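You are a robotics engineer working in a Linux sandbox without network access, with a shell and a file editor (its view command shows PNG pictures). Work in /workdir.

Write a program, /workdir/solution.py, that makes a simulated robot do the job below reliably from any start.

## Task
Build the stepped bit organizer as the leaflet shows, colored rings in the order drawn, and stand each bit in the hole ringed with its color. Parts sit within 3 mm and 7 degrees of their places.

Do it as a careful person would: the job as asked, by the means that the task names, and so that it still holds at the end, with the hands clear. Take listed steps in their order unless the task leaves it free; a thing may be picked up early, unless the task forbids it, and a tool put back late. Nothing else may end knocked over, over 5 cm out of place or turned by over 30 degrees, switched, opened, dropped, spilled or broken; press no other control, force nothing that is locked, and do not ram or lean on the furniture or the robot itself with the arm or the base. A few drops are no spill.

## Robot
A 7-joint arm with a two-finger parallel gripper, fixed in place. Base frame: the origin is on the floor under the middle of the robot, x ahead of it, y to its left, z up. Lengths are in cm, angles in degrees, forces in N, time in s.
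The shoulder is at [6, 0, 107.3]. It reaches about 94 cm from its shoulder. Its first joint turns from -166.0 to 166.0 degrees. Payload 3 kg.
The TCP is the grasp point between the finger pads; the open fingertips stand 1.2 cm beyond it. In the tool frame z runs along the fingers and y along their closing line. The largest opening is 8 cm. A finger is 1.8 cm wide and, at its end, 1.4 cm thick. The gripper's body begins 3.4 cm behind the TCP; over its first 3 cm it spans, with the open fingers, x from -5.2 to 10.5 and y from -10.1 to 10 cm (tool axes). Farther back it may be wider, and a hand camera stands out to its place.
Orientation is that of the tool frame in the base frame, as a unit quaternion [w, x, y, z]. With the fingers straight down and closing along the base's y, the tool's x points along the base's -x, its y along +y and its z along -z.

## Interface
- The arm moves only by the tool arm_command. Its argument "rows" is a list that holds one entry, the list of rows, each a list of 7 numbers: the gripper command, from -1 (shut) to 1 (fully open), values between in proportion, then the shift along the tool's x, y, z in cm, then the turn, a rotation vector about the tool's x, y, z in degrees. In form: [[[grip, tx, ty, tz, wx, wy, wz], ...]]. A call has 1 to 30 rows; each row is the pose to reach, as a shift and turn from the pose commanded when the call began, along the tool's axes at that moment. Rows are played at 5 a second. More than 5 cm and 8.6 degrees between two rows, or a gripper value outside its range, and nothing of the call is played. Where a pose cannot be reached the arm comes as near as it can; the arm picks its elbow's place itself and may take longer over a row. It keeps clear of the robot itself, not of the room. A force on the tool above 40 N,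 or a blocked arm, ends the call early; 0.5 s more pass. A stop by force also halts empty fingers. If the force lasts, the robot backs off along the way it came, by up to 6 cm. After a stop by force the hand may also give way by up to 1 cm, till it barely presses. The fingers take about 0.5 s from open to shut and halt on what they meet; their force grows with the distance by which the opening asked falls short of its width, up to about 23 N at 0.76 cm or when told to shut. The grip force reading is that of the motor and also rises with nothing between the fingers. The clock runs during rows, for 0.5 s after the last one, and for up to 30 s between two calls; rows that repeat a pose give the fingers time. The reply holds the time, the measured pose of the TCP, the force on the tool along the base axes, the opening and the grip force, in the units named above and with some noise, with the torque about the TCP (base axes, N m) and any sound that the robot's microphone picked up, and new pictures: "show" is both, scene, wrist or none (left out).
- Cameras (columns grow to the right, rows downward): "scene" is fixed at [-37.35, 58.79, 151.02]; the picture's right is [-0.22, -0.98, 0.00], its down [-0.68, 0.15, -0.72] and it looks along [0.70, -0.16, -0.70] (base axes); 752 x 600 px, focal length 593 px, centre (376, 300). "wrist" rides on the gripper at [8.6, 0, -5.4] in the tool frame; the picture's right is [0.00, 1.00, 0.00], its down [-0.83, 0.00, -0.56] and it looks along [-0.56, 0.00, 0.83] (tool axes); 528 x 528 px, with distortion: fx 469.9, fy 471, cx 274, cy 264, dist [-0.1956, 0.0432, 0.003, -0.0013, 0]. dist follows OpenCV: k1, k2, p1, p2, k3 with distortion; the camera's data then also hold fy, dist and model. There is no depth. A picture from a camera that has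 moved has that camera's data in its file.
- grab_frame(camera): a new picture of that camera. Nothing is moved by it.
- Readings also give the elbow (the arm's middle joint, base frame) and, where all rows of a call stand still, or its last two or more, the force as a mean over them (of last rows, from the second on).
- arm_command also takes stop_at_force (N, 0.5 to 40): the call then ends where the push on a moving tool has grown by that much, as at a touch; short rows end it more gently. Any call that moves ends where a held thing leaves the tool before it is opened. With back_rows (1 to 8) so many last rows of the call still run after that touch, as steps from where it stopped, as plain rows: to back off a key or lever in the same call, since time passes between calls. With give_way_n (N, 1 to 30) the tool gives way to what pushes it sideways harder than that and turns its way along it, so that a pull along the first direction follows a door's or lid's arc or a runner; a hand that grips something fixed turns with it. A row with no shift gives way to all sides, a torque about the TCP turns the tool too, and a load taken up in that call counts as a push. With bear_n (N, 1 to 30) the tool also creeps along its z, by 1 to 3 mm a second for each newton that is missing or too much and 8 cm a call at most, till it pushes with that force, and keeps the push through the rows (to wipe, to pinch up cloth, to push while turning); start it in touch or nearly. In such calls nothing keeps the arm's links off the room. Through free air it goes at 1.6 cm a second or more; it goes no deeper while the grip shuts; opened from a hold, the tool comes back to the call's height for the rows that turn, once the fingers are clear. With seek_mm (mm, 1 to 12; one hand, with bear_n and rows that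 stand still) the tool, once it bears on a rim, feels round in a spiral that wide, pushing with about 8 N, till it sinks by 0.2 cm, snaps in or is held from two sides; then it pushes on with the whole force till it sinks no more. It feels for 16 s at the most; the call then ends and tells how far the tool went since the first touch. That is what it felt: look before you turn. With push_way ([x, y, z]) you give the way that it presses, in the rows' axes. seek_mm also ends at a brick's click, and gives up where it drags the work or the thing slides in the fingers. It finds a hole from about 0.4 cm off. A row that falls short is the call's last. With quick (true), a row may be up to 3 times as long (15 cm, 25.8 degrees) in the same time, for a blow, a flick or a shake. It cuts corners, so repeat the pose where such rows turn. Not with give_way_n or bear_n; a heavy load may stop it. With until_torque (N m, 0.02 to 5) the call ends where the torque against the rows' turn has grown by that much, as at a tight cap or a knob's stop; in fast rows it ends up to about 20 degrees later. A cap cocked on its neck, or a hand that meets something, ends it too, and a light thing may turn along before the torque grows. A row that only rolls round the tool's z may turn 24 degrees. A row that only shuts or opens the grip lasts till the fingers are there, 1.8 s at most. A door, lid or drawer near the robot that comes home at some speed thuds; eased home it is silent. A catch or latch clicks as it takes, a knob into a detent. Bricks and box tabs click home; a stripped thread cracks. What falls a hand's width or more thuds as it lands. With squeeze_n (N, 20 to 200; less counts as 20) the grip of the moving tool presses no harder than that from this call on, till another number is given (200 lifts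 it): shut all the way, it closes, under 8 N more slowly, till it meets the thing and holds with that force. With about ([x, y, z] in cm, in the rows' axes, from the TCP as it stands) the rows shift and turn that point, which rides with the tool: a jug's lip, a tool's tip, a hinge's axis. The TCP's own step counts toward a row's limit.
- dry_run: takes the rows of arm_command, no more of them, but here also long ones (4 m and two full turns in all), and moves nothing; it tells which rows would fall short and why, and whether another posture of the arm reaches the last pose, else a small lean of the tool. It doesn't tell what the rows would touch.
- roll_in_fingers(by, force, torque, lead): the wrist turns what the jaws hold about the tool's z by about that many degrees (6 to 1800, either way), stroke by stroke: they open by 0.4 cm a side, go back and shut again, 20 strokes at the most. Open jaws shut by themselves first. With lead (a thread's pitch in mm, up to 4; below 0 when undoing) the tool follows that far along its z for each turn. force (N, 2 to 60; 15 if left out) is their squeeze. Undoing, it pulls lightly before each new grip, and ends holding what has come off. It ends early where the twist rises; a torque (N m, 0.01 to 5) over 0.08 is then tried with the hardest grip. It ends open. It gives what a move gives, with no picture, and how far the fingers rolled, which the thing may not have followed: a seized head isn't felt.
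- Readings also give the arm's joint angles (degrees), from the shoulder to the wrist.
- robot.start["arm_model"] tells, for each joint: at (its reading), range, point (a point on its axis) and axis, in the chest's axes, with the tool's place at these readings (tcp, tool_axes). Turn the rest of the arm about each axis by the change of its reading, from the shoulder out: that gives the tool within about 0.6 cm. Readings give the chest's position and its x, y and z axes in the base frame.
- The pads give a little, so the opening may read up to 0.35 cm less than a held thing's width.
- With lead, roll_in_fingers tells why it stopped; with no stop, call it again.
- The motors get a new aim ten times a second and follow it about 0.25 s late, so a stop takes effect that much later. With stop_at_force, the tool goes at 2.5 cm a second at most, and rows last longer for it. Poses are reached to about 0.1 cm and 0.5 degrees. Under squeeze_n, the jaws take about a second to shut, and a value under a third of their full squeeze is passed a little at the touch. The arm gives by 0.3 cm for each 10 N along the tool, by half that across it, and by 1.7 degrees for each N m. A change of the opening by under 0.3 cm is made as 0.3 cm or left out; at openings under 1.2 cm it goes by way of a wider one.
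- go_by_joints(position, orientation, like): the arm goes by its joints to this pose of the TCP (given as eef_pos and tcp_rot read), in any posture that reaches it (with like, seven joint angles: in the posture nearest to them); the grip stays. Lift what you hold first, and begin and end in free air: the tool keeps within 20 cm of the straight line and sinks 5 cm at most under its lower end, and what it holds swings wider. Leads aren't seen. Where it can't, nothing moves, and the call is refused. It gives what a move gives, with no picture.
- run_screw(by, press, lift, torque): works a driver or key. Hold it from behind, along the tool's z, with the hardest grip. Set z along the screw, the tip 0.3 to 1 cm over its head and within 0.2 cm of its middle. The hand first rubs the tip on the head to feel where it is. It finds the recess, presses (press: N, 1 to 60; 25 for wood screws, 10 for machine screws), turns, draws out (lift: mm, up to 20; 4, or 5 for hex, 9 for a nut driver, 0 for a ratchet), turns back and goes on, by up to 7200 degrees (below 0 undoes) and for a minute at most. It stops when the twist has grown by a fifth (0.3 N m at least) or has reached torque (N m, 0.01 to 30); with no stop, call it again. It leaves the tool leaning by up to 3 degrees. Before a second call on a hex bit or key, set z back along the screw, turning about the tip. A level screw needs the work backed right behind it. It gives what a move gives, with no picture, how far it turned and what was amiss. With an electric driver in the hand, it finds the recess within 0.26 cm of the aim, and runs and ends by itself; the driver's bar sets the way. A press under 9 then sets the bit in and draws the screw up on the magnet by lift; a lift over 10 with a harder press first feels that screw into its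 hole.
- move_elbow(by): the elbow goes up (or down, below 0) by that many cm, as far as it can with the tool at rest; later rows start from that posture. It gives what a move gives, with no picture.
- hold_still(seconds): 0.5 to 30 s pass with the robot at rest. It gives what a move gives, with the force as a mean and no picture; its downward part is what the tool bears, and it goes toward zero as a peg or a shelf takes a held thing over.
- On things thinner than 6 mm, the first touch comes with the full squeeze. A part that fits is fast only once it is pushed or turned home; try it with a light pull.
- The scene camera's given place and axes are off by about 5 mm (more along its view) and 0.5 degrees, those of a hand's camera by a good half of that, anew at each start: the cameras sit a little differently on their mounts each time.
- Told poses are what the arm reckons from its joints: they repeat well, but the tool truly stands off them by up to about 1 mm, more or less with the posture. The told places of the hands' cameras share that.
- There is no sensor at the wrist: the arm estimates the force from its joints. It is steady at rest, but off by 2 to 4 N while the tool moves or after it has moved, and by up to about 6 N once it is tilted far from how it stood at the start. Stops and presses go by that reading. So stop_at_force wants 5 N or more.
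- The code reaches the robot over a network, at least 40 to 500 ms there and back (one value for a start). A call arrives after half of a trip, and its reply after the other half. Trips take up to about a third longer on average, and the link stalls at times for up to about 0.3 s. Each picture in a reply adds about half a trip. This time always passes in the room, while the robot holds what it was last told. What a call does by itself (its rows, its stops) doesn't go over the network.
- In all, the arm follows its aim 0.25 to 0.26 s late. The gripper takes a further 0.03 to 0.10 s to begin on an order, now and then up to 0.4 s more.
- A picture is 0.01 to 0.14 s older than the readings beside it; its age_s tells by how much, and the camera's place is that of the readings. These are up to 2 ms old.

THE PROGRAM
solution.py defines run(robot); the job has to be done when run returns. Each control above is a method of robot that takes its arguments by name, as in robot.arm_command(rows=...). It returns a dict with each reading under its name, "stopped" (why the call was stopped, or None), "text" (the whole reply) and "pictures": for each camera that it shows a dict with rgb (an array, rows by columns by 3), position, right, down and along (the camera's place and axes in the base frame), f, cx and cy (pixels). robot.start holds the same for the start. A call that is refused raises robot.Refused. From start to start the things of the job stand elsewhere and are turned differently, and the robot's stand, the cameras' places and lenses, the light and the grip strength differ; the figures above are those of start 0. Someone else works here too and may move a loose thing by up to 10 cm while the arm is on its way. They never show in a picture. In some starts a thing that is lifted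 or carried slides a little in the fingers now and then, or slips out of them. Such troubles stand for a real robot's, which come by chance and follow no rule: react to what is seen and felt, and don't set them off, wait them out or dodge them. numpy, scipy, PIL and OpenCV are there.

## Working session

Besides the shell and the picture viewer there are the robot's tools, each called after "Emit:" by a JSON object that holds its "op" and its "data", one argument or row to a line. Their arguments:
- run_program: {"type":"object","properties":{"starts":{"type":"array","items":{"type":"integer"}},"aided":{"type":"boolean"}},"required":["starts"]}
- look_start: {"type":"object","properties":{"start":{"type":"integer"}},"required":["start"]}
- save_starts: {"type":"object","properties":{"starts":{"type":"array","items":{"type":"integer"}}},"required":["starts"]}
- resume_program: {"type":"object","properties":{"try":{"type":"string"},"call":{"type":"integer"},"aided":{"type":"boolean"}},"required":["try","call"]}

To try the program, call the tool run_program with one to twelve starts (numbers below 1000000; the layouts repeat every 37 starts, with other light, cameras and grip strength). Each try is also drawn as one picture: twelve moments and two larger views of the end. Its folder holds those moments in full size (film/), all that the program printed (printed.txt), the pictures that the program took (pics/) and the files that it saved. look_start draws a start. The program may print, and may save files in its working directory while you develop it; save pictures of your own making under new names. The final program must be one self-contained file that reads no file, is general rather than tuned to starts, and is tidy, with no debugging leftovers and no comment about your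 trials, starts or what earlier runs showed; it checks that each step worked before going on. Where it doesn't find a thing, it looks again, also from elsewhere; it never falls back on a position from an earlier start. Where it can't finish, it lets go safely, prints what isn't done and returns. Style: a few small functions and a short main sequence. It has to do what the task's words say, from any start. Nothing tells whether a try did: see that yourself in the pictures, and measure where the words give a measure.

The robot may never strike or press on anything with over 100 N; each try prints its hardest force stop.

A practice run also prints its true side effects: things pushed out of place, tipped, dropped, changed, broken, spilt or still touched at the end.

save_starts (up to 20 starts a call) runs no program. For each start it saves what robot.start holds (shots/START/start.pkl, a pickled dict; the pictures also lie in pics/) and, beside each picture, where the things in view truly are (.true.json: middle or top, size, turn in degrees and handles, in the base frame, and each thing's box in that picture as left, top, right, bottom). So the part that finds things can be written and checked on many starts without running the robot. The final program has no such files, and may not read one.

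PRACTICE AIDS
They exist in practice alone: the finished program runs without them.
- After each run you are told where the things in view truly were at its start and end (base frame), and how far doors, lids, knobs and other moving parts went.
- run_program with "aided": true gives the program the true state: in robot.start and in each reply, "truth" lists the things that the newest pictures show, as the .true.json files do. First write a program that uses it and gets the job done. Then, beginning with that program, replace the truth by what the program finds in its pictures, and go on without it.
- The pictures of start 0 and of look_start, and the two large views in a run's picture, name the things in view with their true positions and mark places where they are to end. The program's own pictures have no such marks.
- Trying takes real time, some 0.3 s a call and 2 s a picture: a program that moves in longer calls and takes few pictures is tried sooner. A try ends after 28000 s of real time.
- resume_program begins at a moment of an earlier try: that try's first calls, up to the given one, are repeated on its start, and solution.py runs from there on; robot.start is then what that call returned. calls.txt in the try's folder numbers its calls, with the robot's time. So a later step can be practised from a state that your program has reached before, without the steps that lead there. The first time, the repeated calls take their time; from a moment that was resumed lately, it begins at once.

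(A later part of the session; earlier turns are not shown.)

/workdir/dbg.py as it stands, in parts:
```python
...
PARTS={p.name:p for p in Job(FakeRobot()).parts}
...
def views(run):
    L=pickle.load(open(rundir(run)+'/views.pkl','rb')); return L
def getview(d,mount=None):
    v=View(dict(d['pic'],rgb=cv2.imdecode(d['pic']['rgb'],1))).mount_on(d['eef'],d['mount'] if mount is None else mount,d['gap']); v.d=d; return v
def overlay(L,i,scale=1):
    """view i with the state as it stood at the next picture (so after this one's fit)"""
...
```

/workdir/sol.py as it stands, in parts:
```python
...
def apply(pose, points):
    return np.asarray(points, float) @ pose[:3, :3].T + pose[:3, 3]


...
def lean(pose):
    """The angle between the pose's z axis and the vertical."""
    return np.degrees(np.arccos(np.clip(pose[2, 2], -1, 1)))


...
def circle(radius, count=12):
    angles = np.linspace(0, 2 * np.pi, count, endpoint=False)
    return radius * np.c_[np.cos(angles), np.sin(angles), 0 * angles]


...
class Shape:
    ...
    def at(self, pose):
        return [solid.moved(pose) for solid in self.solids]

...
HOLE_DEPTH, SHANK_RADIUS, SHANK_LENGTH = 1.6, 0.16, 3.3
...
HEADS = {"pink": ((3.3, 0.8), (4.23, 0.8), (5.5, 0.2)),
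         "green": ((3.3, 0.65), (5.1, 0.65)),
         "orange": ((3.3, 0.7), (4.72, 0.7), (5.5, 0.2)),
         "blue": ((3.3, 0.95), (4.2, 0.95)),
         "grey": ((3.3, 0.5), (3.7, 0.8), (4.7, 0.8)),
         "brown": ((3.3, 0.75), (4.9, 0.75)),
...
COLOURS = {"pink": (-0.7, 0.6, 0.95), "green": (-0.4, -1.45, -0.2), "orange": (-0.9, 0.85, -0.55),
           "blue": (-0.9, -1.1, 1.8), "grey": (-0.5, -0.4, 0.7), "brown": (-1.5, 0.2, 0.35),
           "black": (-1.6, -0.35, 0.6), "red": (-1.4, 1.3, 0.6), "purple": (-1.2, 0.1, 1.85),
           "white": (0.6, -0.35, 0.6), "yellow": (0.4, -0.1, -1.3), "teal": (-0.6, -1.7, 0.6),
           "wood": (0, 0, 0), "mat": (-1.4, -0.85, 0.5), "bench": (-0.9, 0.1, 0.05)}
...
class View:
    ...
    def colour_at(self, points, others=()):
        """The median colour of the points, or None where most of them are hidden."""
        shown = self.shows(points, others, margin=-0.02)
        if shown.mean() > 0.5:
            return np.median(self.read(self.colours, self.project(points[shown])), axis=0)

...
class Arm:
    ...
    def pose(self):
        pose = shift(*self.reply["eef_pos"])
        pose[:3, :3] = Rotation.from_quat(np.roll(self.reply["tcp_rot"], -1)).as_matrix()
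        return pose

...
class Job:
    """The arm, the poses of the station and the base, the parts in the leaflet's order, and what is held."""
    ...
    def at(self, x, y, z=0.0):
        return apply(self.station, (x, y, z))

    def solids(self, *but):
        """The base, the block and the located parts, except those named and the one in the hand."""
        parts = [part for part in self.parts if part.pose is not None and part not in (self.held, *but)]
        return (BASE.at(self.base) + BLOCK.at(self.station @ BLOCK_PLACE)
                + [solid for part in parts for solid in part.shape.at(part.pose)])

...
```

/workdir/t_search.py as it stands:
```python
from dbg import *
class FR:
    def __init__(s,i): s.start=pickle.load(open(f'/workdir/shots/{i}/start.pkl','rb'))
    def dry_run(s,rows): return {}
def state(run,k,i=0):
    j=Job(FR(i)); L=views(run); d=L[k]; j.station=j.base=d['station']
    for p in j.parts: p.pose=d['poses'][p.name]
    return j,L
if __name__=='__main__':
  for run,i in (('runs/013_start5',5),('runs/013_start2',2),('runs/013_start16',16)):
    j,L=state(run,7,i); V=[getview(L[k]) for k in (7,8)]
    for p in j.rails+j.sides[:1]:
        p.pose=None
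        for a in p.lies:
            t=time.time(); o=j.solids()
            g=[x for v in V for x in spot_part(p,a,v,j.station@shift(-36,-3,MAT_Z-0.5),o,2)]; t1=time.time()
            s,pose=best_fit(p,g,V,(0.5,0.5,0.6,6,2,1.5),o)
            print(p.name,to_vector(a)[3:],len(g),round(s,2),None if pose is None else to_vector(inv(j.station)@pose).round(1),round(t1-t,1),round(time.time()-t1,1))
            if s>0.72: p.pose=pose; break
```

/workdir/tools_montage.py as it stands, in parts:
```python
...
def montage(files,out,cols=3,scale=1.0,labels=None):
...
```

Emit:
{"op": "run_program", "data": {
  "starts": [8,28,9,22,30,7,21,10,5,32]
}}

```text
start 8: the program ran to its end; ended at 745 s after 424 calls; force stops 0; side effects: none; picture: runs/019_start8/film.png
truly, at the start (base frame, cm): stepped side middle [34.0, 55.9, 78.6], turned -45.0 degrees; stepped side middle [60.2, 29.8, 78.6], turned -45.0 degrees; pink cone stone middle [70.0, 23.4, 78.7], turned -45.0 degrees; green barrel stone middle [65.8, 12.1, 78.5], turned -45.0 degrees; orange bullet stone middle [70.4, 30.8, 78.7], turned -45.0 degrees; blue wheel stone middle [58.7, 19.1, 78.1], turned -45.0 degrees; grey cup stone middle [69.7, 16.0, 78.3], turned -45.0 degrees; five hole rail middle [28.1, 72.3, 76.5], turned 45.0 degrees; brown coarse drum middle [73.9, 27.3, 78.4], turned -45.0 degrees; black fine drum middle [62.6, 23.0, 78.3], turned -45.0 degrees; red flap sander middle [73.5, 19.8, 78.1], turned -45.0 degrees; purple abrasive buff middle [62.2, 15.6, 78.2], turned -45.0 degrees; four hole rail middle [16.6, 72.6, 75.0], turned -134.0 degrees; white felt bob middle [66.5, 26.9, 78.3], turned -45.0 degrees; yellow cotton mop middle [77.4, 23.7, 78.2], turned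 -45.0 degrees; teal rubber point middle [66.1, 19.5, 78.8], turned -45.0 degrees
truly, at the end (base frame, cm): stepped side middle [40.8, 53.4, 80.4], turned -45.0 degrees; stepped side middle [57.7, 36.5, 80.4], turned -45.0 degrees; pink cone stone middle [39.8, 47.9, 81.8], turned -45.0 degrees; green barrel stone middle [65.8, 12.1, 78.5], turned -45.0 degrees; orange bullet stone middle [46.0, 41.6, 81.8], turned -45.0 degrees; blue wheel stone middle [49.1, 38.5, 81.1], turned -45.0 degrees; grey cup stone middle [52.3, 35.4, 81.4], turned -45.0 degrees; five hole rail middle [46.0, 41.6, 79.6], turned -45.0 degrees; brown coarse drum middle [43.8, 50.4, 83.9], turned -45.0 degrees; black fine drum middle [47.4, 46.8, 83.8], turned -45.0 degrees; red flap sander middle [51.1, 43.1, 83.6], turned -45.0 degrees; purple abrasive buff middle [54.8, 39.4, 83.7], turned -45.0 degrees; four hole rail middle [49.3, 45.0, 82.0], turned -45.0 degrees; white felt bob middle [48.0, 52.7, 86.1], turned -45.0 degrees; yellow cotton mop middle [52.5, 48.3, 86.0], turned -45.0 degrees; teal rubber point middle [57.0, 43.7, 86.7], turned -45.0 degrees
install green bit: it is not where it was
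install green bit: it is not where it was
install green bit: it is not found
install green bit: it is not where it was
install green bit: it is not where it was
install green bit: it is not where it was
not done: ['green bit']

start 28: the program ran to its end; ended at 658 s after 373 calls; force stops 0; side effects: none; picture: runs/019_start28/film.png
truly, at the start (base frame, cm): stepped side middle [30.5, 52.4, 78.6], turned -45.0 degrees; stepped side middle [56.6, 26.2, 78.6], turned -45.0 degrees; pink cone stone middle [66.5, 19.8, 78.7], turned -45.0 degrees; green barrel stone middle [62.2, 8.5, 78.5], turned -45.0 degrees; orange bullet stone middle [66.8, 27.3, 78.7], turned -45.0 degrees; blue wheel stone middle [55.2, 15.6, 78.1], turned -45.0 degrees; grey cup stone middle [66.1, 12.4, 78.3], turned -45.0 degrees; five hole rail middle [22.0, 60.9, 76.5], turned 45.0 degrees; brown coarse drum middle [70.4, 23.7, 78.4], turned -45.0 degrees; black fine drum middle [59.0, 19.5, 78.3], turned -45.0 degrees; red flap sander middle [70.0, 16.3, 78.1], turned -45.0 degrees; purple abrasive buff middle [58.7, 12.1, 78.2], turned -45.0 degrees; four hole rail middle [15.1, 70.4, 75.0], turned 47.0 degrees; white felt bob middle [62.9, 23.4, 78.3], turned -45.0 degrees; yellow cotton mop middle [73.9, 20.2, 78.2], turned -45.0 degrees; teal rubber point middle [62.6, 15.9, 78.8], turned -45.0 degrees
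truly, at the end (base frame, cm): stepped side middle [37.3, 49.9, 80.4], turned -45.0 degrees; stepped side middle [54.1, 33.0, 80.4], turned -45.0 degrees; pink cone stone middle [36.3, 44.4, 81.8], turned -46.0 degrees; green barrel stone middle [39.4, 41.3, 81.6], turned -43.0 degrees; orange bullet stone middle [42.5, 38.2, 81.8], turned -46.0 degrees; blue wheel stone middle [45.5, 35.0, 81.1], turned -33.0 degrees; grey cup stone middle [48.7, 31.9, 81.4], turned -45.0 degrees; five hole rail middle [42.5, 38.1, 79.6], turned -45.0 degrees; brown coarse drum middle [40.2, 47.0, 83.9], turned -45.0 degrees; black fine drum middle [43.8, 43.3, 83.8], turned -45.0 degrees; red flap sander middle [47.5, 39.5, 83.6], turned -45.0 degrees; purple abrasive buff middle [51.2, 35.9, 83.7], turned -45.0 degrees; four hole rail middle [45.7, 41.4, 82.0], turned -45.0 degrees; white felt bob middle [44.4, 49.2, 86.1], turned -45.0 degrees; yellow cotton mop middle [49.0, 44.7, 86.0], turned -46.0 degrees; teal rubber point middle [53.4, 40.2, 86.7], turned -45.0 degrees
inspect yellow bit: it is not where it was
inspect orange bit: it is not where it was
not done: []

start 9: the program ran to its end; ended at 212 s after 108 calls; force stops 0; side effects: none; picture: runs/019_start9/film.png
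truly, at the start (base frame, cm): stepped side middle [41.1, 63.0, 78.6], turned -45.0 degrees; stepped side middle [67.2, 36.8, 78.6], turned -45.0 degrees; pink cone stone middle [77.1, 30.5, 78.7], turned -45.0 degrees; green barrel stone middle [72.8, 19.1, 78.5], turned -45.0 degrees; orange bullet stone middle [77.4, 37.9, 78.7], turned -45.0 degrees; blue wheel stone middle [65.8, 26.2, 78.1], turned -45.0 degrees; grey cup stone middle [76.7, 23.0, 78.3], turned -45.0 degrees; five hole rail middle [32.6, 71.5, 76.5], turned 45.0 degrees; brown coarse drum middle [81.0, 34.3, 78.4], turned -45.0 degrees; black fine drum middle [69.6, 30.1, 78.3], turned -45.0 degrees; red flap sander middle [80.6, 26.9, 78.1], turned -45.0 degrees; purple abrasive buff middle [69.3, 22.7, 78.2], turned -45.0 degrees; four hole rail middle [22.7, 84.4, 76.0], turned -37.0 degrees; white felt bob middle [73.5, 34.0, 78.3], turned -45.0 degrees; yellow cotton mop middle [84.5, 30.8, 78.2], turned -45.0 degrees; teal rubber point middle [73.2, 26.6, 78.8], turned -45.0 degrees
truly, at the end (base frame, cm): stepped side middle [64.7, 43.6, 80.4], turned -45.0 degrees; pink cone stone middle [77.1, 30.5, 78.7], turned -45.0 degrees; green barrel stone middle [72.8, 19.1, 78.5], turned -45.0 degrees; orange bullet stone middle [77.4, 37.9, 78.7], turned -45.0 degrees; blue wheel stone middle [65.8, 26.2, 78.1], turned -45.0 degrees; grey cup stone middle [76.7, 23.0, 78.3], turned -45.0 degrees; five hole rail middle [53.0, 48.8, 79.6], turned -45.0 degrees; brown coarse drum middle [81.0, 34.3, 78.4], turned -45.0 degrees; black fine drum middle [69.6, 30.1, 78.3], turned -45.0 degrees; red flap sander middle [80.6, 26.9, 78.1], turned -45.0 degrees; purple abrasive buff middle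 [69.3, 22.7, 78.2], turned -45.0 degrees; four hole rail middle [22.7, 84.4, 76.0], turned -37.0 degrees; white felt bob middle [73.5, 34.0, 78.3], turned -45.0 degrees; yellow cotton mop middle [84.5, 30.8, 78.2], turned -45.0 degrees; teal rubber point middle [73.2, 26.6, 78.8], turned -45.0 degrees; three hole rail middle [37.1, 67.0, 76.5], turned 45.0 degrees
install five hole rail: stopped in row 6: the held thing left the tool; the commanded pose is now the measured one
install four hole rail: no grip reaches it
install four hole rail: no grip reaches it
install four hole rail: no grip reaches it
install four hole rail: no grip reaches it
install four hole rail: no grip reaches it
install four hole rail: no grip reaches it
not done: ['four hole rail', 'three hole rail', 'white bit', 'yellow bit', 'teal bit', 'brown bit', 'black bit', 'red bit', 'purple bit', 'pink bit', 'green bit', 'orange bit', 'blue bit', 'grey bit']

start 22: the program ran to its end; ended at 677 s after 365 calls; force stops 0; side effects: none; picture: runs/019_start22/film.png
truly, at the start (base frame, cm): stepped side middle [44.6, 45.3, 78.6], turned -45.0 degrees; stepped side middle [70.8, 19.2, 78.6], turned -45.0 degrees; pink cone stone middle [80.6, 12.8, 78.7], turned -45.0 degrees; green barrel stone middle [76.4, 1.5, 78.5], turned -45.0 degrees; orange bullet stone middle [80.9, 20.2, 78.7], turned -45.0 degrees; blue wheel stone middle [69.3, 8.5, 78.1], turned -45.0 degrees; grey cup stone middle [80.3, 5.4, 78.3], turned -45.0 degrees; five hole rail middle [36.1, 53.8, 76.5], turned 45.0 degrees; brown coarse drum middle [84.5, 16.7, 78.4], turned -45.0 degrees; black fine drum middle [73.2, 12.4, 78.3], turned -45.0 degrees; red flap sander middle [84.1, 9.2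, 78.1], turned -45.0 degrees; purple abrasive buff middle [72.8, 5.0, 78.2], turned -45.0 degrees; four hole rail middle [30.9, 62.7, 76.4], turned 31.0 degrees; white felt bob middle [77.1, 16.3, 78.3], turned -45.0 degrees; yellow cotton mop middle [88.0, 13.1, 78.2], turned -45.0 degrees; teal rubber point middle [76.7, 8.9, 78.8], turned -45.0 degrees
truly, at the end (base frame, cm): stepped side middle [51.4, 42.7, 80.4], turned -45.0 degrees; stepped side middle [68.3, 25.9, 80.4], turned -45.0 degrees; pink cone stone middle [50.4, 37.3, 81.8], turned -45.0 degrees; green barrel stone middle [53.5, 34.2, 81.6], turned -45.0 degrees; orange bullet stone middle [56.6, 31.1, 81.8], turned -44.0 degrees; blue wheel stone middle [59.7, 28.0, 81.1], turned -45.0 degrees; grey cup stone middle [62.8, 24.9, 81.4], turned -45.0 degrees; five hole rail middle [56.6, 31.1, 79.6], turned -45.0 degrees; brown coarse drum middle [54.3, 39.7, 83.9], turned -46.0 degrees; black fine drum middle [58.0, 36.2, 83.8], turned -45.0 degrees; red flap sander middle [61.7, 32.5, 83.6], turned -45.0 degrees; purple abrasive buff middle [65.4, 28.9, 83.7], turned -45.0 degrees; four hole rail middle [59.8, 34.3, 82.0], turned -45.0 degrees; white felt bob middle [58.5, 42.0, 86.1], turned -51.0 degrees; yellow cotton mop middle [63.1, 37.6, 86.0], turned -30.0 degrees; teal rubber point middle [67.6, 33.0, 86.7], turned -45.0 degrees
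install green bit: it is not where it was
install green bit: it is not where it was
install green bit: it is not where it was
not done: []

start 30: the program ran to its end; ended at 646 s after 358 calls; force stops 0; side effects: none; picture: runs/019_start30/film.png
truly, at the start (base frame, cm): stepped side middle [41.1, 55.9, 78.6], turned -45.0 degrees; stepped side middle [67.2, 29.8, 78.6], turned -45.0 degrees; pink cone stone middle [77.1, 23.4, 78.7], turned -45.0 degrees; green barrel stone middle [72.8, 12.1, 78.5], turned -45.0 degrees; orange bullet stone middle [77.4, 30.8, 78.7], turned -45.0 degrees; blue wheel stone middle [65.8, 19.1, 78.1], turned -45.0 degrees; grey cup stone middle [76.7, 16.0, 78.3], turned -45.0 degrees; five hole rail middle [32.6, 64.4, 76.5], turned 45.0 degrees; brown coarse drum middle [81.0, 27.3, 78.4], turned -45.0 degrees; black fine drum middle [69.7, 23.0, 78.3], turned -45.0 degrees; red flap sander middle [80.6, 19.8, 78.1], turned -45.0 degrees; purple abrasive buff middle [69.3, 15.6, 78.2], turned -45.0 degrees; four hole rail middle [30.2, 78.5, 76.0], turned 59.0 degrees; white felt bob middle [73.5, 26.9, 78.3], turned -45.0 degrees; yellow cotton mop middle [84.5, 23.7, 78.2], turned -45.0 degrees; teal rubber point middle [73.2, 19.5, 78.8], turned -45.0 degrees
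truly, at the end (base frame, cm): stepped side middle [47.9, 53.4, 80.4], turned -45.0 degrees; stepped side middle [64.7, 36.5, 80.4], turned -45.0 degrees; pink cone stone middle [46.9, 47.9, 81.8], turned -46.0 degrees; green barrel stone middle [50.0, 44.8, 81.6], turned -45.0 degrees; orange bullet stone middle [53.0, 41.7, 81.8], turned -45.0 degrees; blue wheel stone middle [56.2, 38.5, 81.1], turned -45.0 degrees; grey cup stone middle [59.3, 35.5, 81.4], turned -45.0 degrees; five hole rail middle [53.1, 41.7, 79.6], turned -45.0 degrees; brown coarse drum middle [50.8, 50.5, 83.9], turned -45.0 degrees; black fine drum middle [54.5, 46.8, 83.8], turned -45.0 degrees; red flap sander middle [58.1, 43.1, 83.6], turned -45.0 degrees; purple abrasive buff middle [61.8, 39.4, 83.7], turned -45.0 degrees; four hole rail middle [56.3, 44.9, 82.0], turned -45.0 degrees; white felt bob middle [55.0, 52.8, 86.1], turned -45.0 degrees; yellow cotton mop middle [59.6, 48.2, 86.0], turned -30.0 degrees; teal rubber point middle [64.1, 43.6, 86.7], turned -45.0 degrees
inspect white bit: it is not where it was
inspect pink bit: it is not where it was
inspect white bit: it is not where it was
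inspect pink bit: it is not where it was
inspect grey bit: it is not where it was
not done: ['white bit', 'pink bit', 'grey bit']

start 7: the program ran to its end; ended at 701 s after 391 calls; force stops 0; side effects: none; picture: runs/019_start7/film.png
truly, at the start (base frame, cm): stepped side middle [41.1, 48.9, 78.6], turned -45.0 degrees; stepped side middle [67.2, 22.7, 78.6], turned -45.0 degrees; pink cone stone middle [77.1, 16.3, 78.7], turned -45.0 degrees; green barrel stone middle [72.8, 5.0, 78.5], turned -45.0 degrees; orange bullet stone middle [77.4, 23.7, 78.7], turned -45.0 degrees; blue wheel stone middle [65.8, 12.1, 78.1], turned -45.0 degrees; grey cup stone middle [76.7, 8.9, 78.3], turned -45.0 degrees; five hole rail middle [32.6, 57.3, 76.5], turned 45.0 degrees; brown coarse drum middle [81.0, 20.2, 78.4], turned -45.0 degrees; black fine drum middle [69.6, 16.0, 78.3], turned -45.0 degrees; red flap sander middle [80.6, 12.8, 78.1], turned -45.0 degrees; purple abrasive buff middle [69.3, 8.5, 78.2], turned -45.0 degrees; four hole rail middle [25.4, 69.2, 75.7], turned -145.0 degrees; white felt bob middle [73.5, 19.8, 78.3], turned -45.0 degrees; yellow cotton mop middle [84.5, 16.7, 78.2], turned -45.0 degrees; teal rubber point middle [73.2, 12.4, 78.8], turned -45.0 degrees
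truly, at the end (base frame, cm): stepped side middle [47.9, 46.4, 80.4], turned -45.0 degrees; stepped side middle [64.7, 29.5, 80.4], turned -45.0 degrees; pink cone stone middle [46.9, 40.9, 81.8], turned -45.0 degrees; green barrel stone middle [49.9, 37.8, 81.6], turned -45.0 degrees; orange bullet stone middle [53.0, 34.7, 81.8], turned -45.0 degrees; blue wheel stone middle [56.2, 31.6, 81.1], turned -45.0 degrees; grey cup stone middle [59.3, 28.4, 81.4], turned -46.0 degrees; five hole rail middle [53.0, 34.7, 79.6], turned -45.0 degrees; brown coarse drum middle [50.8, 43.4, 83.9], turned -44.0 degrees; black fine drum middle [54.5, 39.7, 83.8], turned -45.0 degrees; red flap sander middle [58.2, 36.1, 83.6], turned -45.0 degrees; purple abrasive buff middle [61.8, 32.4, 83.7], turned -46.0 degrees; four hole rail middle [56.3, 37.9, 82.0], turned -45.0 degrees; white felt bob middle [55.0, 45.7, 86.1], turned -45.0 degrees; yellow cotton mop middle [59.6, 41.1, 86.0], turned -45.0 degrees; teal rubber point middle [64.1, 36.6, 86.7], turned -45.0 degrees
inspect black bit: it is not where it was
inspect pink bit: it is not where it was
inspect blue bit: it is not where it was
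inspect grey bit: it is not where it was
inspect pink bit: it is not where it was
inspect grey bit: it is not where it was
not done: ['pink bit', 'grey bit']

start 21: the program ran to its end; ended at 737 s after 457 calls; force stops 0; side effects: none; picture: runs/019_start21/film.png
truly, at the start (base frame, cm): stepped side middle [48.2, 55.9, 78.6], turned -45.0 degrees; stepped side middle [74.3, 29.8, 78.6], turned -45.0 degrees; pink cone stone middle [84.1, 23.4, 78.7], turned -45.0 degrees; green barrel stone middle [79.9, 12.1, 78.5], turned -45.0 degrees; orange bullet stone middle [84.5, 30.8, 78.7], turned -45.0 degrees; blue wheel stone middle [72.8, 19.1, 78.1], turned -45.0 degrees; grey cup stone middle [83.8, 16.0, 78.3], turned -45.0 degrees; five hole rail middle [44.3, 69.1, 76.5], turned -131.0 degrees; brown coarse drum middle [88.0, 27.3, 78.4], turned -45.0 degrees; black fine drum middle [76.7, 23.0, 78.3], turned -45.0 degrees; red flap sander middle [87.7, 19.8, 78.1], turned -45.0 degrees; purple abrasive buff middle [76.4, 15.6, 78.2], turned -45.0 degrees; four hole rail middle [28.0, 73.6, 76.0], turned -174.0 degrees; white felt bob middle [80.6, 26.9, 78.3], turned -45.0 degrees; yellow cotton mop middle [91.6, 23.7, 78.2], turned -45.0 degrees; teal rubber point middle [80.2, 19.5, 78.8], turned -45.0 degrees
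truly, at the end (base frame, cm): stepped side middle [55.1, 53.3, 80.4], turned -45.0 degrees; stepped side middle [71.9, 36.5, 80.4], turned -45.0 degrees; pink cone stone middle [54.0, 47.9, 81.8], turned -32.0 degrees; green barrel stone middle [57.0, 44.8, 81.6], turned -45.0 degrees; orange bullet stone middle [60.3, 41.7, 81.8], turned -32.0 degrees; blue wheel stone middle [63.4, 38.5, 81.1], turned -45.0 degrees; grey cup stone middle [66.5, 35.4, 81.4], turned -45.0 degrees; five hole rail middle [60.2, 41.7, 79.6], turned -45.0 degrees; brown coarse drum middle [58.0, 50.4, 83.9], turned -105.0 degrees; black fine drum middle [61.7, 46.7, 83.8], turned -45.0 degrees; red flap sander middle [65.3, 43.1, 83.6], turned -16.0 degrees; purple abrasive buff middle [69.0, 39.4, 83.7], turned -45.0 degrees; four hole rail middle [63.5, 44.9, 82.0], turned -45.0 degrees; white felt bob middle [62.2, 52.7, 86.1], turned -46.0 degrees; yellow cotton mop middle [66.8, 48.2, 86.0], turned -91.0 degrees; teal rubber point middle [71.3, 43.6, 86.7], turned -41.0 degrees
install brown bit: no grip reaches it
install brown bit: no grip reaches it
install orange bit: no grip reaches it
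install orange bit: no grip reaches it
install orange bit: it is not where it was
inspect green bit: it is not where it was
inspect orange bit: it is not where it was
inspect orange bit: it is not where it was
not done: ['orange bit']

start 10: the program ran to its end; ended at 688 s after 390 calls; force stops 0; side effects: none; picture: runs/019_start10/film.png
truly, at the start (base frame, cm): stepped side middle [44.6, 59.5, 78.6], turned -45.0 degrees; stepped side middle [70.8, 33.3, 78.6], turned -45.0 degrees; pink cone stone middle [80.6, 26.9, 78.7], turned -45.0 degrees; green barrel stone middle [76.4, 15.6, 78.5], turned -45.0 degrees; orange bullet stone middle [81.0, 34.3, 78.7], turned -45.0 degrees; blue wheel stone middle [69.3, 22.7, 78.1], turned -45.0 degrees; grey cup stone middle [80.3, 19.5, 78.3], turned -45.0 degrees; five hole rail middle [36.1, 68.0, 76.5], turned 45.0 degrees; brown coarse drum middle [84.5, 30.8, 78.4], turned -45.0 degrees; black fine drum middle [73.2, 26.6, 78.3], turned -45.0 degrees; red flap sander middle [84.2, 23.4, 78.1], turned -45.0 degrees; purple abrasive buff middle [72.8, 19.1, 78.2], turned -45.0 degrees; four hole rail middle [24.5, 75.2, 76.1], turned 86.0 degrees; white felt bob middle [77.1, 30.4, 78.3], turned -45.0 degrees; yellow cotton mop middle [88.0, 27.3, 78.2], turned -45.0 degrees; teal rubber point middle [76.7, 23.0, 78.8], turned -45.0 degrees
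truly, at the end (base frame, cm): stepped side middle [51.5, 56.9, 80.4], turned -45.0 degrees; stepped side middle [68.3, 40.1, 80.4], turned -45.0 degrees; pink cone stone middle [70.7, 34.7, 76.4], turned -113.0 degrees; green barrel stone middle [76.4, 15.6, 78.5], turned -45.0 degrees; orange bullet stone middle [56.6, 45.2, 81.8], turned -45.0 degrees; blue wheel stone middle [59.7, 42.2, 81.1], turned -45.0 degrees; grey cup stone middle [62.9, 39.0, 81.4], turned -45.0 degrees; five hole rail middle [56.7, 45.3, 79.6], turned -45.0 degrees; brown coarse drum middle [54.4, 54.1, 83.9], turned -30.0 degrees; black fine drum middle [58.1, 50.3, 83.8], turned -45.0 degrees; red flap sander middle [61.8, 46.6, 83.6], turned -31.0 degrees; purple abrasive buff middle [65.4, 43.0, 83.7], turned -46.0 degrees; four hole rail middle [59.9, 48.5, 82.0], turned -45.0 degrees; white felt bob middle [58.6, 56.4, 86.1], turned -45.0 degrees; yellow cotton mop middle [63.1, 51.8, 86.0], turned -90.0 degrees; teal rubber point middle [67.6, 47.2, 86.7], turned -45.0 degrees
install four hole rail: it is not where it was
install pink bit: stopped in row 8: the held thing left the tool; the commanded pose is now the measured one
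install pink bit: no grip reaches it
install green bit: it is not where it was
install green bit: it is not where it was
install pink bit: no grip reaches it
install pink bit: no grip reaches it
install green bit: it is not where it was
install green bit: it is not where it was
install pink bit: no grip reaches it
install pink bit: no grip reaches it
install green bit: it is not where it was
install green bit: it is not where it was
not done: ['pink bit', 'green bit']

start 5: the program ran to its end; ended at 696 s after 421 calls; force stops 1, the hardest at 40 N; side effects: none; picture: runs/019_start5/film.png
truly, at the start (base frame, cm): stepped side middle [68.6, 10.5, 78.6], turned -90.0 degrees; stepped side middle [68.6, -26.5, 78.6], turned -90.0 degrees; pink cone stone middle [71.0, -38.0, 78.7], turned -90.0 degrees; green barrel stone middle [60.0, -43.0, 78.5], turned -90.0 degrees; orange bullet stone middle [76.5, -33.0, 78.7], turned -90.0 degrees; blue wheel stone middle [60.0, -33.0, 78.1], turned -90.0 degrees; grey cup stone middle [65.5, -43.0, 78.3], turned -90.0 degrees; five hole rail middle [68.6, 22.5, 76.5], turned 0.0 degrees; brown coarse drum middle [76.5, -38.0, 78.4], turned -90.0 degrees; black fine drum middle [65.5, -33.0, 78.3], turned -90.0 degrees; red flap sander middle [71.0, -43.0, 78.1], turned -90.0 degrees; purple abrasive buff middle [60.0, -38.0, 78.2], turned -90.0 degrees; four hole rail middle [73.7, 33.8, 75.7], turned -180.0 degrees; white felt bob middle [71.0, -33.0, 78.3], turned -90.0 degrees; yellow cotton mop middle [76.5, -43.0, 78.2], turned -90.0 degrees; teal rubber point middle [65.5, -38.0, 78.8], turned -90.0 degrees
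truly, at the end (base frame, cm): stepped side middle [71.8, 3.7, 80.4], turned -90.0 degrees; pink cone stone middle [67.2, 0.5, 81.8], turned -91.0 degrees; green barrel stone middle [60.1, -43.2, 78.5], turned -90.0 degrees; orange bullet stone middle [67.1, -8.2, 81.8], turned -90.0 degrees; five hole rail middle [67.1, -8.2, 79.6], turned -90.0 degrees; four hole rail middle [71.7, -8.2, 82.0], turned -90.0 degrees; green work board middle [68.6, -8.2, 75.7], turned -90.0 degrees; organizer base middle [71.7, -8.2, 76.4], turned -90.0 degrees
install four hole rail: it has slipped out of the fingers
install brown bit: it is not where it was
install green bit: it is not where it was
install green bit: it is not where it was
install green bit: it is not where it was
install green bit: it is not where it was
install green bit: it is not where it was
install green bit: it is not where it was
not done: ['green bit']

start 32: the program ran to its end; ended at 732 s after 384 calls; force stops 0; side effects: none; picture: runs/019_start32/film.png
truly, at the start (base frame, cm): stepped side middle [48.2, 48.9, 78.6], turned -45.0 degrees; stepped side middle [74.3, 22.7, 78.6], turned -45.0 degrees; pink cone stone middle [84.1, 16.3, 78.7], turned -45.0 degrees; green barrel stone middle [79.9, 5.0, 78.5], turned -45.0 degrees; orange bullet stone middle [84.5, 23.7, 78.7], turned -45.0 degrees; blue wheel stone middle [72.8, 12.1, 78.1], turned -45.0 degrees; grey cup stone middle [83.8, 8.9, 78.3], turned -45.0 degrees; five hole rail middle [39.7, 57.3, 76.5], turned 45.0 degrees; brown coarse drum middle [88.0, 20.2, 78.4], turned -45.0 degrees; black fine drum middle [76.7, 16.0, 78.3], turned -45.0 degrees; red flap sander middle [87.7, 12.8, 78.1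], turned -45.0 degrees; purple abrasive buff middle [76.4, 8.5, 78.2], turned -45.0 degrees; four hole rail middle [35.7, 70.8, 75.6], turned -133.0 degrees; white felt bob middle [80.6, 19.8, 78.3], turned -45.0 degrees; yellow cotton mop middle [91.6, 16.7, 78.2], turned -45.0 degrees; teal rubber point middle [80.2, 12.4, 78.8], turned -45.0 degrees
truly, at the end (base frame, cm): stepped side middle [55.0, 46.3, 80.4], turned -45.0 degrees; stepped side middle [71.9, 29.5, 80.4], turned -45.0 degrees; pink cone stone middle [54.0, 40.8, 81.8], turned -46.0 degrees; green barrel stone middle [57.1, 37.8, 81.6], turned -44.0 degrees; orange bullet stone middle [60.2, 34.6, 81.8], turned -30.0 degrees; blue wheel stone middle [63.3, 31.5, 81.1], turned -46.0 degrees; grey cup stone middle [66.4, 28.4, 81.4], turned -45.0 degrees; five hole rail middle [60.2, 34.6, 79.6], turned -45.0 degrees; brown coarse drum middle [57.9, 43.4, 83.9], turned -90.0 degrees; black fine drum middle [61.6, 39.7, 83.8], turned -45.0 degrees; red flap sander middle [65.3, 36.1, 83.6], turned -30.0 degrees; purple abrasive buff middle [69.0, 32.4, 83.7], turned -45.0 degrees; four hole rail middle [63.4, 37.9, 82.0], turned -45.0 degrees; white felt bob middle [62.1, 45.7, 86.1], turned -45.0 degrees; yellow cotton mop middle [66.6, 41.2, 86.0], turned -120.0 degrees; teal rubber point middle [71.3, 36.7, 86.7], turned -49.0 degrees
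install four hole rail: it is not where it was
install green bit: it is not where it was
not done: []
```

```bash
cd /workdir; grep -h "green" runs/019_start8/notes.txt | head -8; grep -h "inspect .* bit" runs/019_*/notes.txt | awk '{k=$4; s[k]=s[k]" "$6} END{for(k in s) print k, s[k]}' | cut -c1-260; cat > tmp/a.py <<'E'
import sys; sys.path.insert(0,'/workdir')
from t_search import *
ims=[];lab=[]
for run in ('runs/019_start8','runs/019_start10','runs/019_start5'):
    L=views(run)
    k=[int(l.split()[1][1:]) for l in open(run+'/notes.txt') if 'inspect green' in l][0]
    ims.append(overlay(L,k)); lab.append(k)
montage(ims,'/workdir/tmp/m.png',3,1,labels=lab)
E
python tmp/a.py
```

```text
35s v6 bit green 8 0.20
496s v84 inspect green bit 0.09 [-0.03 -0.01 -0.   -0.05 -0.51 -0.  ]
496s v84 SETBACK install green bit it is not where it was [  35.05  -11.41    8.24  127.54 -126.93    0.23]
507s v87 locate green bit 0.63 [ 34.95 -11.57  -1.39   0.86  -0.12   0.  ]
514s v88 inspect green bit 0.07 [ 0.02  0.01  0.   -0.21 -0.34 -0.  ]
514s v88 SETBACK install green bit it is not where it was [  34.93  -11.74    8.29 -126.64  126.84    0.88]
610s v106 locate green bit 0.50 None
622s v108 locate green bit 0.50 None
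orange  0.75 0.65 0.92 0.32 0.94 0.55 0.28 0.18 0.86 0.72 0.68 0.90 0.84 0.35 0.44 0.93 0.89 0.62 0.67 0.92 0.91 0.47 0.84 0.90 0.90 0.88 0.52 0.58 0.89 0.80
inspect  bit bit bit bit bit bit bit bit bit bit bit bit bit bit bit bit
purple  0.65 0.78 0.75 0.81 0.60 0.74 0.66 0.77 0.66 0.72 0.71 0.51 0.71 0.67 0.76 0.75 0.73 0.69 0.85 0.56 0.80 0.81 0.77 0.80 0.53 0.70 0.76 0.82
brown  0.56 0.78 0.68 0.75 0.53 0.60 0.61 0.64 0.53 0.75 0.59 0.46 0.63 0.88 0.68 0.61 0.58 0.64 0.78 0.48 0.38 0.41 0.60 0.73 0.69 0.51 0.53 0.53 0.73
grey  0.87 0.80 0.87 0.94 0.75 0.77 0.81 0.89 0.70 0.79 0.72 0.53 0.67 0.85 0.60 0.41 0.39 0.88 0.93 0.55 0.66 0.87 0.79 0.61 0.25 0.30 0.80 0.78
red  0.90 0.69 0.90 0.87 0.53 0.71 0.90 0.77 0.72 0.90 0.64 0.40 0.65 0.91 0.62 0.70 0.68 0.84 0.89 0.53 0.75 0.72 0.92 0.78 0.46 0.46 0.90 0.65
yellow  0.60 0.71 0.79 0.66 0.59 0.74 0.66 0.70 0.63 0.65 0.76 0.38 0.56 0.56 0.71 0.71 0.72 0.73 0.75 0.45 0.71 0.83 0.85 0.68 0.87 0.46 0.59 0.61 0.79
white  0.88 0.91 0.83 0.94 0.62 0.88 0.87 0.92 0.75 0.79 0.86 0.47 0.72 0.82 0.77 0.24 0.21 0.86 0.89 0.57 0.83 0.66 0.78 0.94 0.62 0.79 0.85 0.88
pink  0.61 0.55 0.93 0.65 0.74 0.57 0.59 0.76 0.74 0.85 0.50 0.59 0.70 0.86 0.33 0.34 0.54 0.52 0.65 0.48 0.53 0.63 0.83 0.22 0.32 0.44 0.79
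black  0.73 0.78 0.69 0.72 0.65 0.78 0.69 0.69 0.53 0.83 0.68 0.57 0.70 0.78 0.65 0.66 0.71 0.76 0.75 0.57 0.47 0.74 0.76 0.66 0.38 0.48 0.64 0.59
blue  0.89 0.86 0.72 0.71 0.56 0.74 0.79 0.70 0.77 0.75 0.68 0.44 0.58 0.77 0.64 0.62 0.58 0.81 0.88 0.57 0.73 0.69 0.77 0.55 0.33 0.45 0.72 0.76
green  0.36 0.39 0.40 0.38 0.31 0.36 0.41 0.65 0.34 0.43 0.34 0.30 0.32 0.40 0.57 0.77 0.61 0.73 0.47 0.54 0.45 0.74 0.56 0.64 0.40 0.41 0.77 0.49 0.20 0.23 0.19 0.18 0.22 0.23 0.53 0.71 0.51 0.60 0.09 0.07 0.06 0.05 0.06
teal  0.54 0.66 0.69 0.79 0.56 0.72 0.63 0.67 0.54 0.85 0.60 0.56 0.75 0.70 0.57 0.47 0.50 0.66 0.90 0.48 0.60 0.79 0.72 0.69 0.48 0.54 0.41 0.56
```

View /workdir/tmp/m.png

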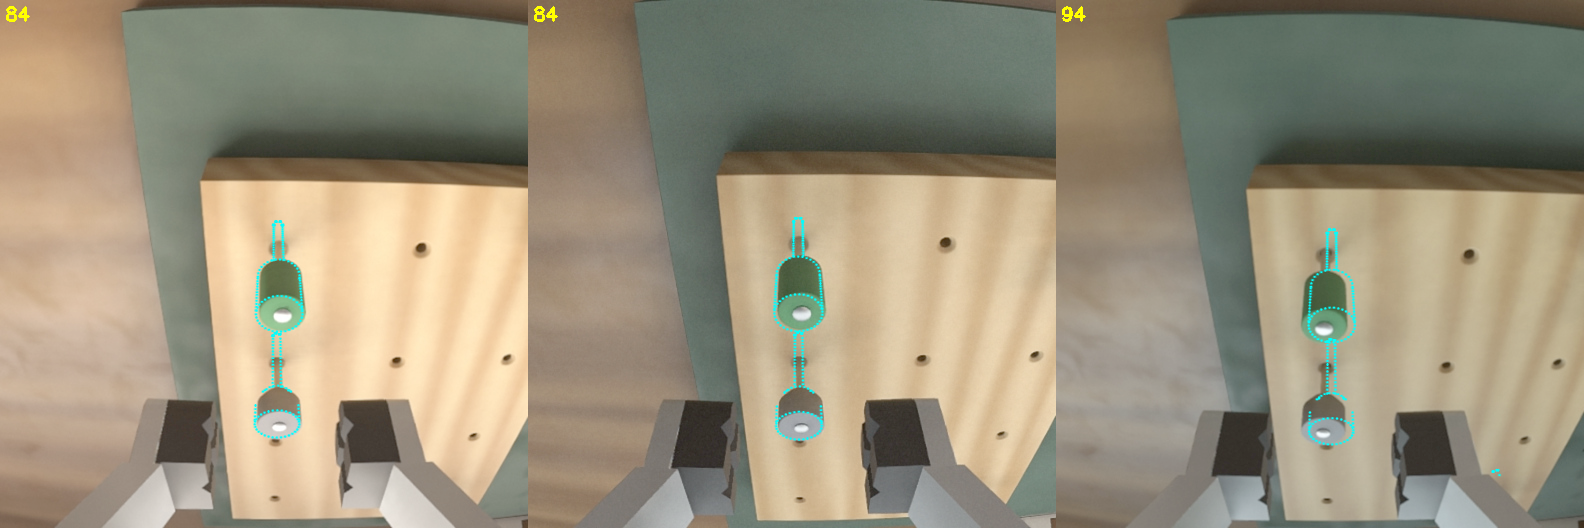

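```bash
cd /workdir; cat > t_col.py <<'E'
from t_search import *
from multiprocessing import Pool
def crown(colour):
    z,r=np.array(HEADS[colour][::-1]).T
    return float(np.interp(0.47,r[:2],z[:2])) if r[0]<0.47 else z[0]
def one(run):
    st=int(run.split('start')[1]); L=views(run); out=[]
    j=Job(FR(st))
    for k,d in enumerate(L):
        if d['station'] is None or not any(d['poses'][b.name] is not None for b in j.bits): continue
        if k>12 and k%3 and k<len(L)-4: continue
        j.station=j.base=d['station']
        for p in j.parts: p.pose=d['poses'][p.name]
        v=getview(d); held=PARTS[d['held']].shape.at(v.hand@d['hold']) if d['held'] else []
        for b in j.bits:
            if b.pose is None or lean(b.pose)>10: continue
            o=j.solids(b)+held
            c=v.colour_at(apply(b.pose,circle(0.45)+(0,0,crown(b.colour)+0.02)),o+b.shape.at(b.pose)); w=v.colour_at(apply(b.pose,circle(1.42)+(0,0,HOLE_DEPTH+0.03)),o+b.shape.at(b.pose))
            if c is not None and w is not None: out.append((run,k,b.colour,c-w,b.pose[2,3]>77,w))
    return out
if __name__=='__main__':
    with Pool(8) as P: R=sum(P.map(one,sorted(glob.glob('runs/019_*'))+sorted(glob.glob('runs/014_*'))),[])
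    pickle.dump(R,open('tmp/cols.pkl','wb'))
    for c in HEADS:
        for rail in (0,1):
            A=np.array([r[3] for r in R if r[2]==c and r[4]==rail]); print(c,rail,len(A),np.median(A,0).round(2),np.percentile(A,5,axis=0).round(2),np.percentile(A,95,axis=0).round(2),COLOURS[c])
E
nproc; python t_col.py
```

```text
2
pink 0 55 [-1.16  0.75  0.73] [-1.65  0.62  0.57] [-0.8   0.88  0.83] (-0.7, 0.6, 0.95)
pink 1 52 [-0.82  0.57  0.91] [-1.43  0.45  0.79] [-0.25  0.66  0.97] (-0.7, 0.6, 0.95)
green 0 38 [-0.34 -1.51 -0.2 ] [-0.55 -1.6  -0.26] [-0.17 -1.25 -0.12] (-0.4, -1.45, -0.2)
green 1 69 [ 0.1  -1.38 -0.09] [-0.64 -1.58 -0.15] [ 0.41 -1.13  0.06] (-0.4, -1.45, -0.2)
orange 0 52 [-1.24  0.94 -0.6 ] [-1.52  0.87 -0.71] [-0.98  1.02 -0.46] (-0.9, 0.85, -0.55)
orange 1 45 [-0.71  0.84 -0.55] [-1.77  0.74 -0.68] [-0.36  0.94 -0.33] (-0.9, 0.85, -0.55)
blue 0 55 [-0.84 -1.14  1.88] [-1.13 -1.25  1.73] [-0.64 -1.01  2.02] (-0.9, -1.1, 1.8)
blue 1 61 [-0.47 -1.11  1.78] [-0.73 -1.27  1.56] [-0.25 -0.82  1.86] (-0.9, -1.1, 1.8)
grey 0 63 [-0.33 -0.38  0.7 ] [-0.73 -0.43  0.6 ] [-0.1  -0.33  0.77] (-0.5, -0.4, 0.7)
grey 1 38 [ 0.2  -0.44  0.74] [ 0.02 -0.48  0.69] [ 0.4  -0.39  0.78] (-0.5, -0.4, 0.7)
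brown 0 26 [-1.28  0.18  0.35] [-2.03  0.02  0.14] [-0.82  0.37  0.44] (-1.5, 0.2, 0.35)
brown 1 70 [-0.97  0.17  0.36] [-1.26  0.09  0.3 ] [-0.59  0.29  0.45] (-1.5, 0.2, 0.35)
black 0 28 [-1.74 -0.42  0.75] [-1.94 -0.49  0.56] [-1.1  -0.31  0.82] (-1.6, -0.35, 0.6)
black 1 64 [-1.24 -0.43  0.68] [-1.73 -0.52  0.53] [-0.9  -0.32  0.77] (-1.6, -0.35, 0.6)
red 0 34 [-1.44  1.46  0.54] [-1.78  1.22  0.45] [-1.15  1.73  0.61] (-1.4, 1.3, 0.6)
red 1 57 [-0.83  1.35  0.56] [-1.05  1.02  0.5 ] [-0.48  1.52  0.62] (-1.4, 1.3, 0.6)
purple 0 32 [-1.27  0.17  1.9 ] [-1.53  0.1   1.78] [-1.    0.25  2.06] (-1.2, 0.1, 1.85)
purple 1 61 [-0.55  0.11  1.75] [-0.69  0.05  1.53] [-0.23  0.19  1.88] (-1.2, 0.1, 1.85)
white 0 24 [ 1.11 -0.46  0.66] [ 0.34 -0.51  0.4 ] [ 1.23 -0.28  0.7 ] (0.6, -0.35, 0.6)
white 1 37 [ 0.85 -0.38  0.61] [ 0.63 -0.45  0.55] [ 0.98 -0.32  0.66] (0.6, -0.35, 0.6)
yellow 0 11 [ 0.76 -0.15 -1.35] [ 0.55 -0.19 -1.59] [ 0.92 -0.09 -1.  ] (0.4, -0.1, -1.3)
yellow 1 47 [ 0.74 -0.13 -1.29] [ 0.52 -0.33 -1.59] [ 0.85 -0.08 -1.04] (0.4, -0.1, -1.3)
teal 0 15 [-0.79 -1.43  0.5 ] [-1.43 -1.6   0.26] [-0.26 -0.67  0.62] (-0.6, -1.7, 0.6)
teal 1 25 [-1.19 -1.51  0.53] [-1.58 -1.65  0.49] [-0.83 -0.56  0.62] (-0.6, -1.7, 0.6)
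```

```bash
cd /workdir; grep -n "SETBACK" -B4 -A3 runs/019_start5/notes.txt | head -40 | cut -c1-170; grep -n -i "force\|stop" runs/019_start5/calls.txt | grep -v stop_at | head
```

```text
51-147s v26 inspect five hole rail 0.92 [ 0.01  0.    0.06 -0.11  0.01  0.12]
52-147s v26 seated? [ 0.01  0.01  0.05 -0.13  0.    0.12]
53-154s v27 inspect four hole rail 0.85 [-0.02  0.03 -0.05  0.96 -0.08 -0.18]
54-154s v27 take four hole rail [ -42.32    2.19   -0.73 -117.98  117.66  -18.09] 4.87 3.00 [-34.   -5.    0.1   0.    0.  -90. ]
55:162s v28 SETBACK install four hole rail it has slipped out of the fingers [ -42.89    2.14    3.09 -118.12  118.2   -17.21]
56-174s v31 locate four hole rail 0.76 [-41.46   2.2   -1.29   1.15  -1.17 -89.96]
57-183s v32 inspect four hole rail 0.97 [ 0.01  0.04 -0.05 -1.54  0.05 -0.05]
58-183s v32 take four hole rail [ -41.42    2.19   -0.47  127.25 -127.29   -0.12] 4.60 8.00 [-34.   -5.    0.1   0.    0.  -90. ]
--
122-351s v63 down [ 0.05 -0.04 -0.03 -0.    0.08  0.14] [0.8, -1.5, 2.8]
123-355s v64 inspect teal bit 0.79 [ 0.01 -0.05  0.    0.04  0.31 -0.  ]
124-355s v64 seated? [ 0.05  0.01  0.07 -0.21  0.28 90.  ]
125-359s v65 inspect brown bit 0.38 [ 0.23  0.08  0.01 -0.45 -0.01 -0.  ]
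126:359s v65 SETBACK install brown bit it is not where it was [  30.02    4.14    8.23 -122.83  123.41    8.39]
127-370s v68 locate brown bit 0.79 [30.21  4.9  -1.35 -0.67  0.22  0.  ]
128-374s v69 inspect brown bit 0.41 [ 0.04 -0.04 -0.   -0.34 -0.17 -0.  ]
129-374s v69 take brown bit [  30.25    4.89    2.84 -123.69  123.7     7.61] 2.90 0.80 [-7.56  0.03  4.    0.   -0.   90.08]
--
180-516s v92 down [ 0.03  0.04  0.06  0.24 -0.37 -0.41] [0.4, -1.0, 2.0]
181-520s v93 inspect pink bit 0.53 [ 0.08 -0.03  0.    0.32  0.07 -0.  ]
182-520s v93 seated? [ 0.03  0.09  0.06  0.19  0.31 90.  ]
183-525s v94 inspect green bit 0.20 [ 0.19  0.01  0.   -0.26  0.22 -0.  ]
184:525s v94 SETBACK install green bit it is not where it was [  34.98  -11.52    8.27 -127.    127.09    0.  ]
185-536s v97 locate green bit 0.66 [ 35.18 -11.61  -1.36  -0.81   0.45  -0.  ]
186-543s v98 inspect green bit 0.23 [ 0.03 -0.   -0.   -0.16 -0.21  0.  ]
187:543s v98 SETBACK install green bit it is not where it was [  35.28  -11.46    8.37  126.74 -126.33    0.88]
188-547s v100 inspect orange bit 0.84 [ 0.25  0.04  0.01 -0.4  -0.08  0.  ]
189-547s v100 take orange bit [  25.25    5.07    2.71  127.12 -127.12    0.54] 2.80 0.00 [ 0.18 -4.46  1.6   0.   -0.   89.83]
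190-556s v101 hold [ 0.01  0.03 -0.06 -0.33  0.67  0.  ] 0.87 1.29
--
219-627s v114 inspect grey bit 0.87 [-0.01  0.01 -0.   -0.05  0.42 -0.  ]
220-627s v114 seated? [-0.01 -0.    0.04 -0.37  0.29 90.  ]
221-637s v116 locate green bit 0.60 [ 35.22 -11.58  -1.38  -0.64   0.17   0.  ]
222-643s v117 inspect green bit 0.19 [-0.02 -0.01 -0.   -0.17 -0.06 -0.  ]
223:643s v117 SETBACK install green bit it is not where it was [  35.21  -11.57    8.37  126.72 -126.81    0.89]
224-654s v120 locate green bit 0.58 [ 35.21 -11.59  -1.39  -0.59   0.11  -0.  ]
225-660s v121 inspect green bit 0.18 [ 0.    0.01  0.   -0.19 -0.06 -0.  ]
226:660s v121 SETBACK install green bit it is not where it was [  35.26  -11.49    8.28  126.68 -127.53    0.38]
227-672s v124 locate green bit 0.62 [ 35.19 -11.59  -1.36  -0.88   0.35   0.  ]
228-678s v125 inspect green bit 0.22 [ 0.02 -0.02 -0.   -0.11 -0.12  0.  ]
```

```bash
cd /workdir; sed -n 53,75p runs/019_start5/notes.txt | cut -c1-170; sed -n 1,3p runs/019_start5/calls.txt | cut -c1-250; awk '$0 ~ / 1(5[3-9]|6[0-3])\.[0-9]+ s/' runs/019_start5/calls.txt | cut -c1-220 | head -20; cat > tmp/a.py <<'E'
import sys; sys.path.insert(0,'/workdir')
from t_search import *
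L=views('runs/019_start5')
idx=[27,28,29,30]
montage([overlay(L,i) for i in idx],'/workdir/tmp/m.png',4,0.75,labels=idx)
E
python tmp/a.py
```

```text
154s v27 inspect four hole rail 0.85 [-0.02  0.03 -0.05  0.96 -0.08 -0.18]
154s v27 take four hole rail [ -42.32    2.19   -0.73 -117.98  117.66  -18.09] 4.87 3.00 [-34.   -5.    0.1   0.    0.  -90. ]
162s v28 SETBACK install four hole rail it has slipped out of the fingers [ -42.89    2.14    3.09 -118.12  118.2   -17.21]
174s v31 locate four hole rail 0.76 [-41.46   2.2   -1.29   1.15  -1.17 -89.96]
183s v32 inspect four hole rail 0.97 [ 0.01  0.04 -0.05 -1.54  0.05 -0.05]
183s v32 take four hole rail [ -41.42    2.19   -0.47  127.25 -127.29   -0.12] 4.60 8.00 [-34.   -5.    0.1   0.    0.  -90. ]
192s v33 hold [ 0.    0.02 -0.05  0.01 -0.23  0.05] 0.94 3.11
196s v34 hold [ 0.    0.   -0.    0.06 -0.03  0.  ] 0.96 3.11
196s v34 line up [ 0.   -0.03  0.04 -0.11  0.11 -0.02] [0.   0.04 0.07]
197s v34 touch [-0.03 -0.04  0.06 -0.04  0.25 -0.09]
198s v35 hold [ 0.    0.   -0.01  0.05  0.07 -0.  ] 0.96 3.11
198s v35 down [-0.03 -0.04  0.07 -0.06  0.11 -0.02] [1.5, -1.2, 2.0]
202s v36 inspect four hole rail 0.97 [ 0.01  0.03 -0.03  0.05 -0.09 -0.  ]
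202s v36 seated? [-34.04  -4.99  -5.45   0.     0.03 -90.14]
205s v37 inspect four hole rail 0.97 [-0.   -0.01  0.01  0.04  0.07  0.02]
205s v37 take four hole rail [ -34.03   -4.99   -0.19 -127.21  127.23    0.07] 4.60 0.00 [ 0.02  0.07  5.6   0.   -0.    0.12]
213s v38 hold [ 0.03  0.02 -0.   -0.05  0.15  0.03] 0.94 3.15
219s v39 hold [ 0.   -0.    0.   -0.02  0.02  0.  ] 0.96 3.15
219s v39 place [ 0.23  0.01 -0.01 -0.01  0.    0.14] 0.56
222s v40 hold [ 0. -0.  0. -0.  0.  0.] 0.96 3.15
222s v40 line up [ 0.03 -0.03  0.06 -0.14 -0.2   0.05] [0.04 0.04 0.1 ]
224s v40 touch [ 0.02 -0.02  0.07  0.01  0.06 -0.18]
225s v41 hold [ 0.    0.   -0.    0.03 -0.15  0.05] 0.96 3.15
1 0.8 s arm_command
2 1.0 s dry_run
3 3.1 s arm_command
90 153.8 s arm_command
91 154.4 s dry_run
92 155.8 s arm_command
93 158.2 s arm_command
94 159.6 s arm_command
95 161.3 s arm_command
96 162.3 s arm_command
97 163.3 s arm_command
```

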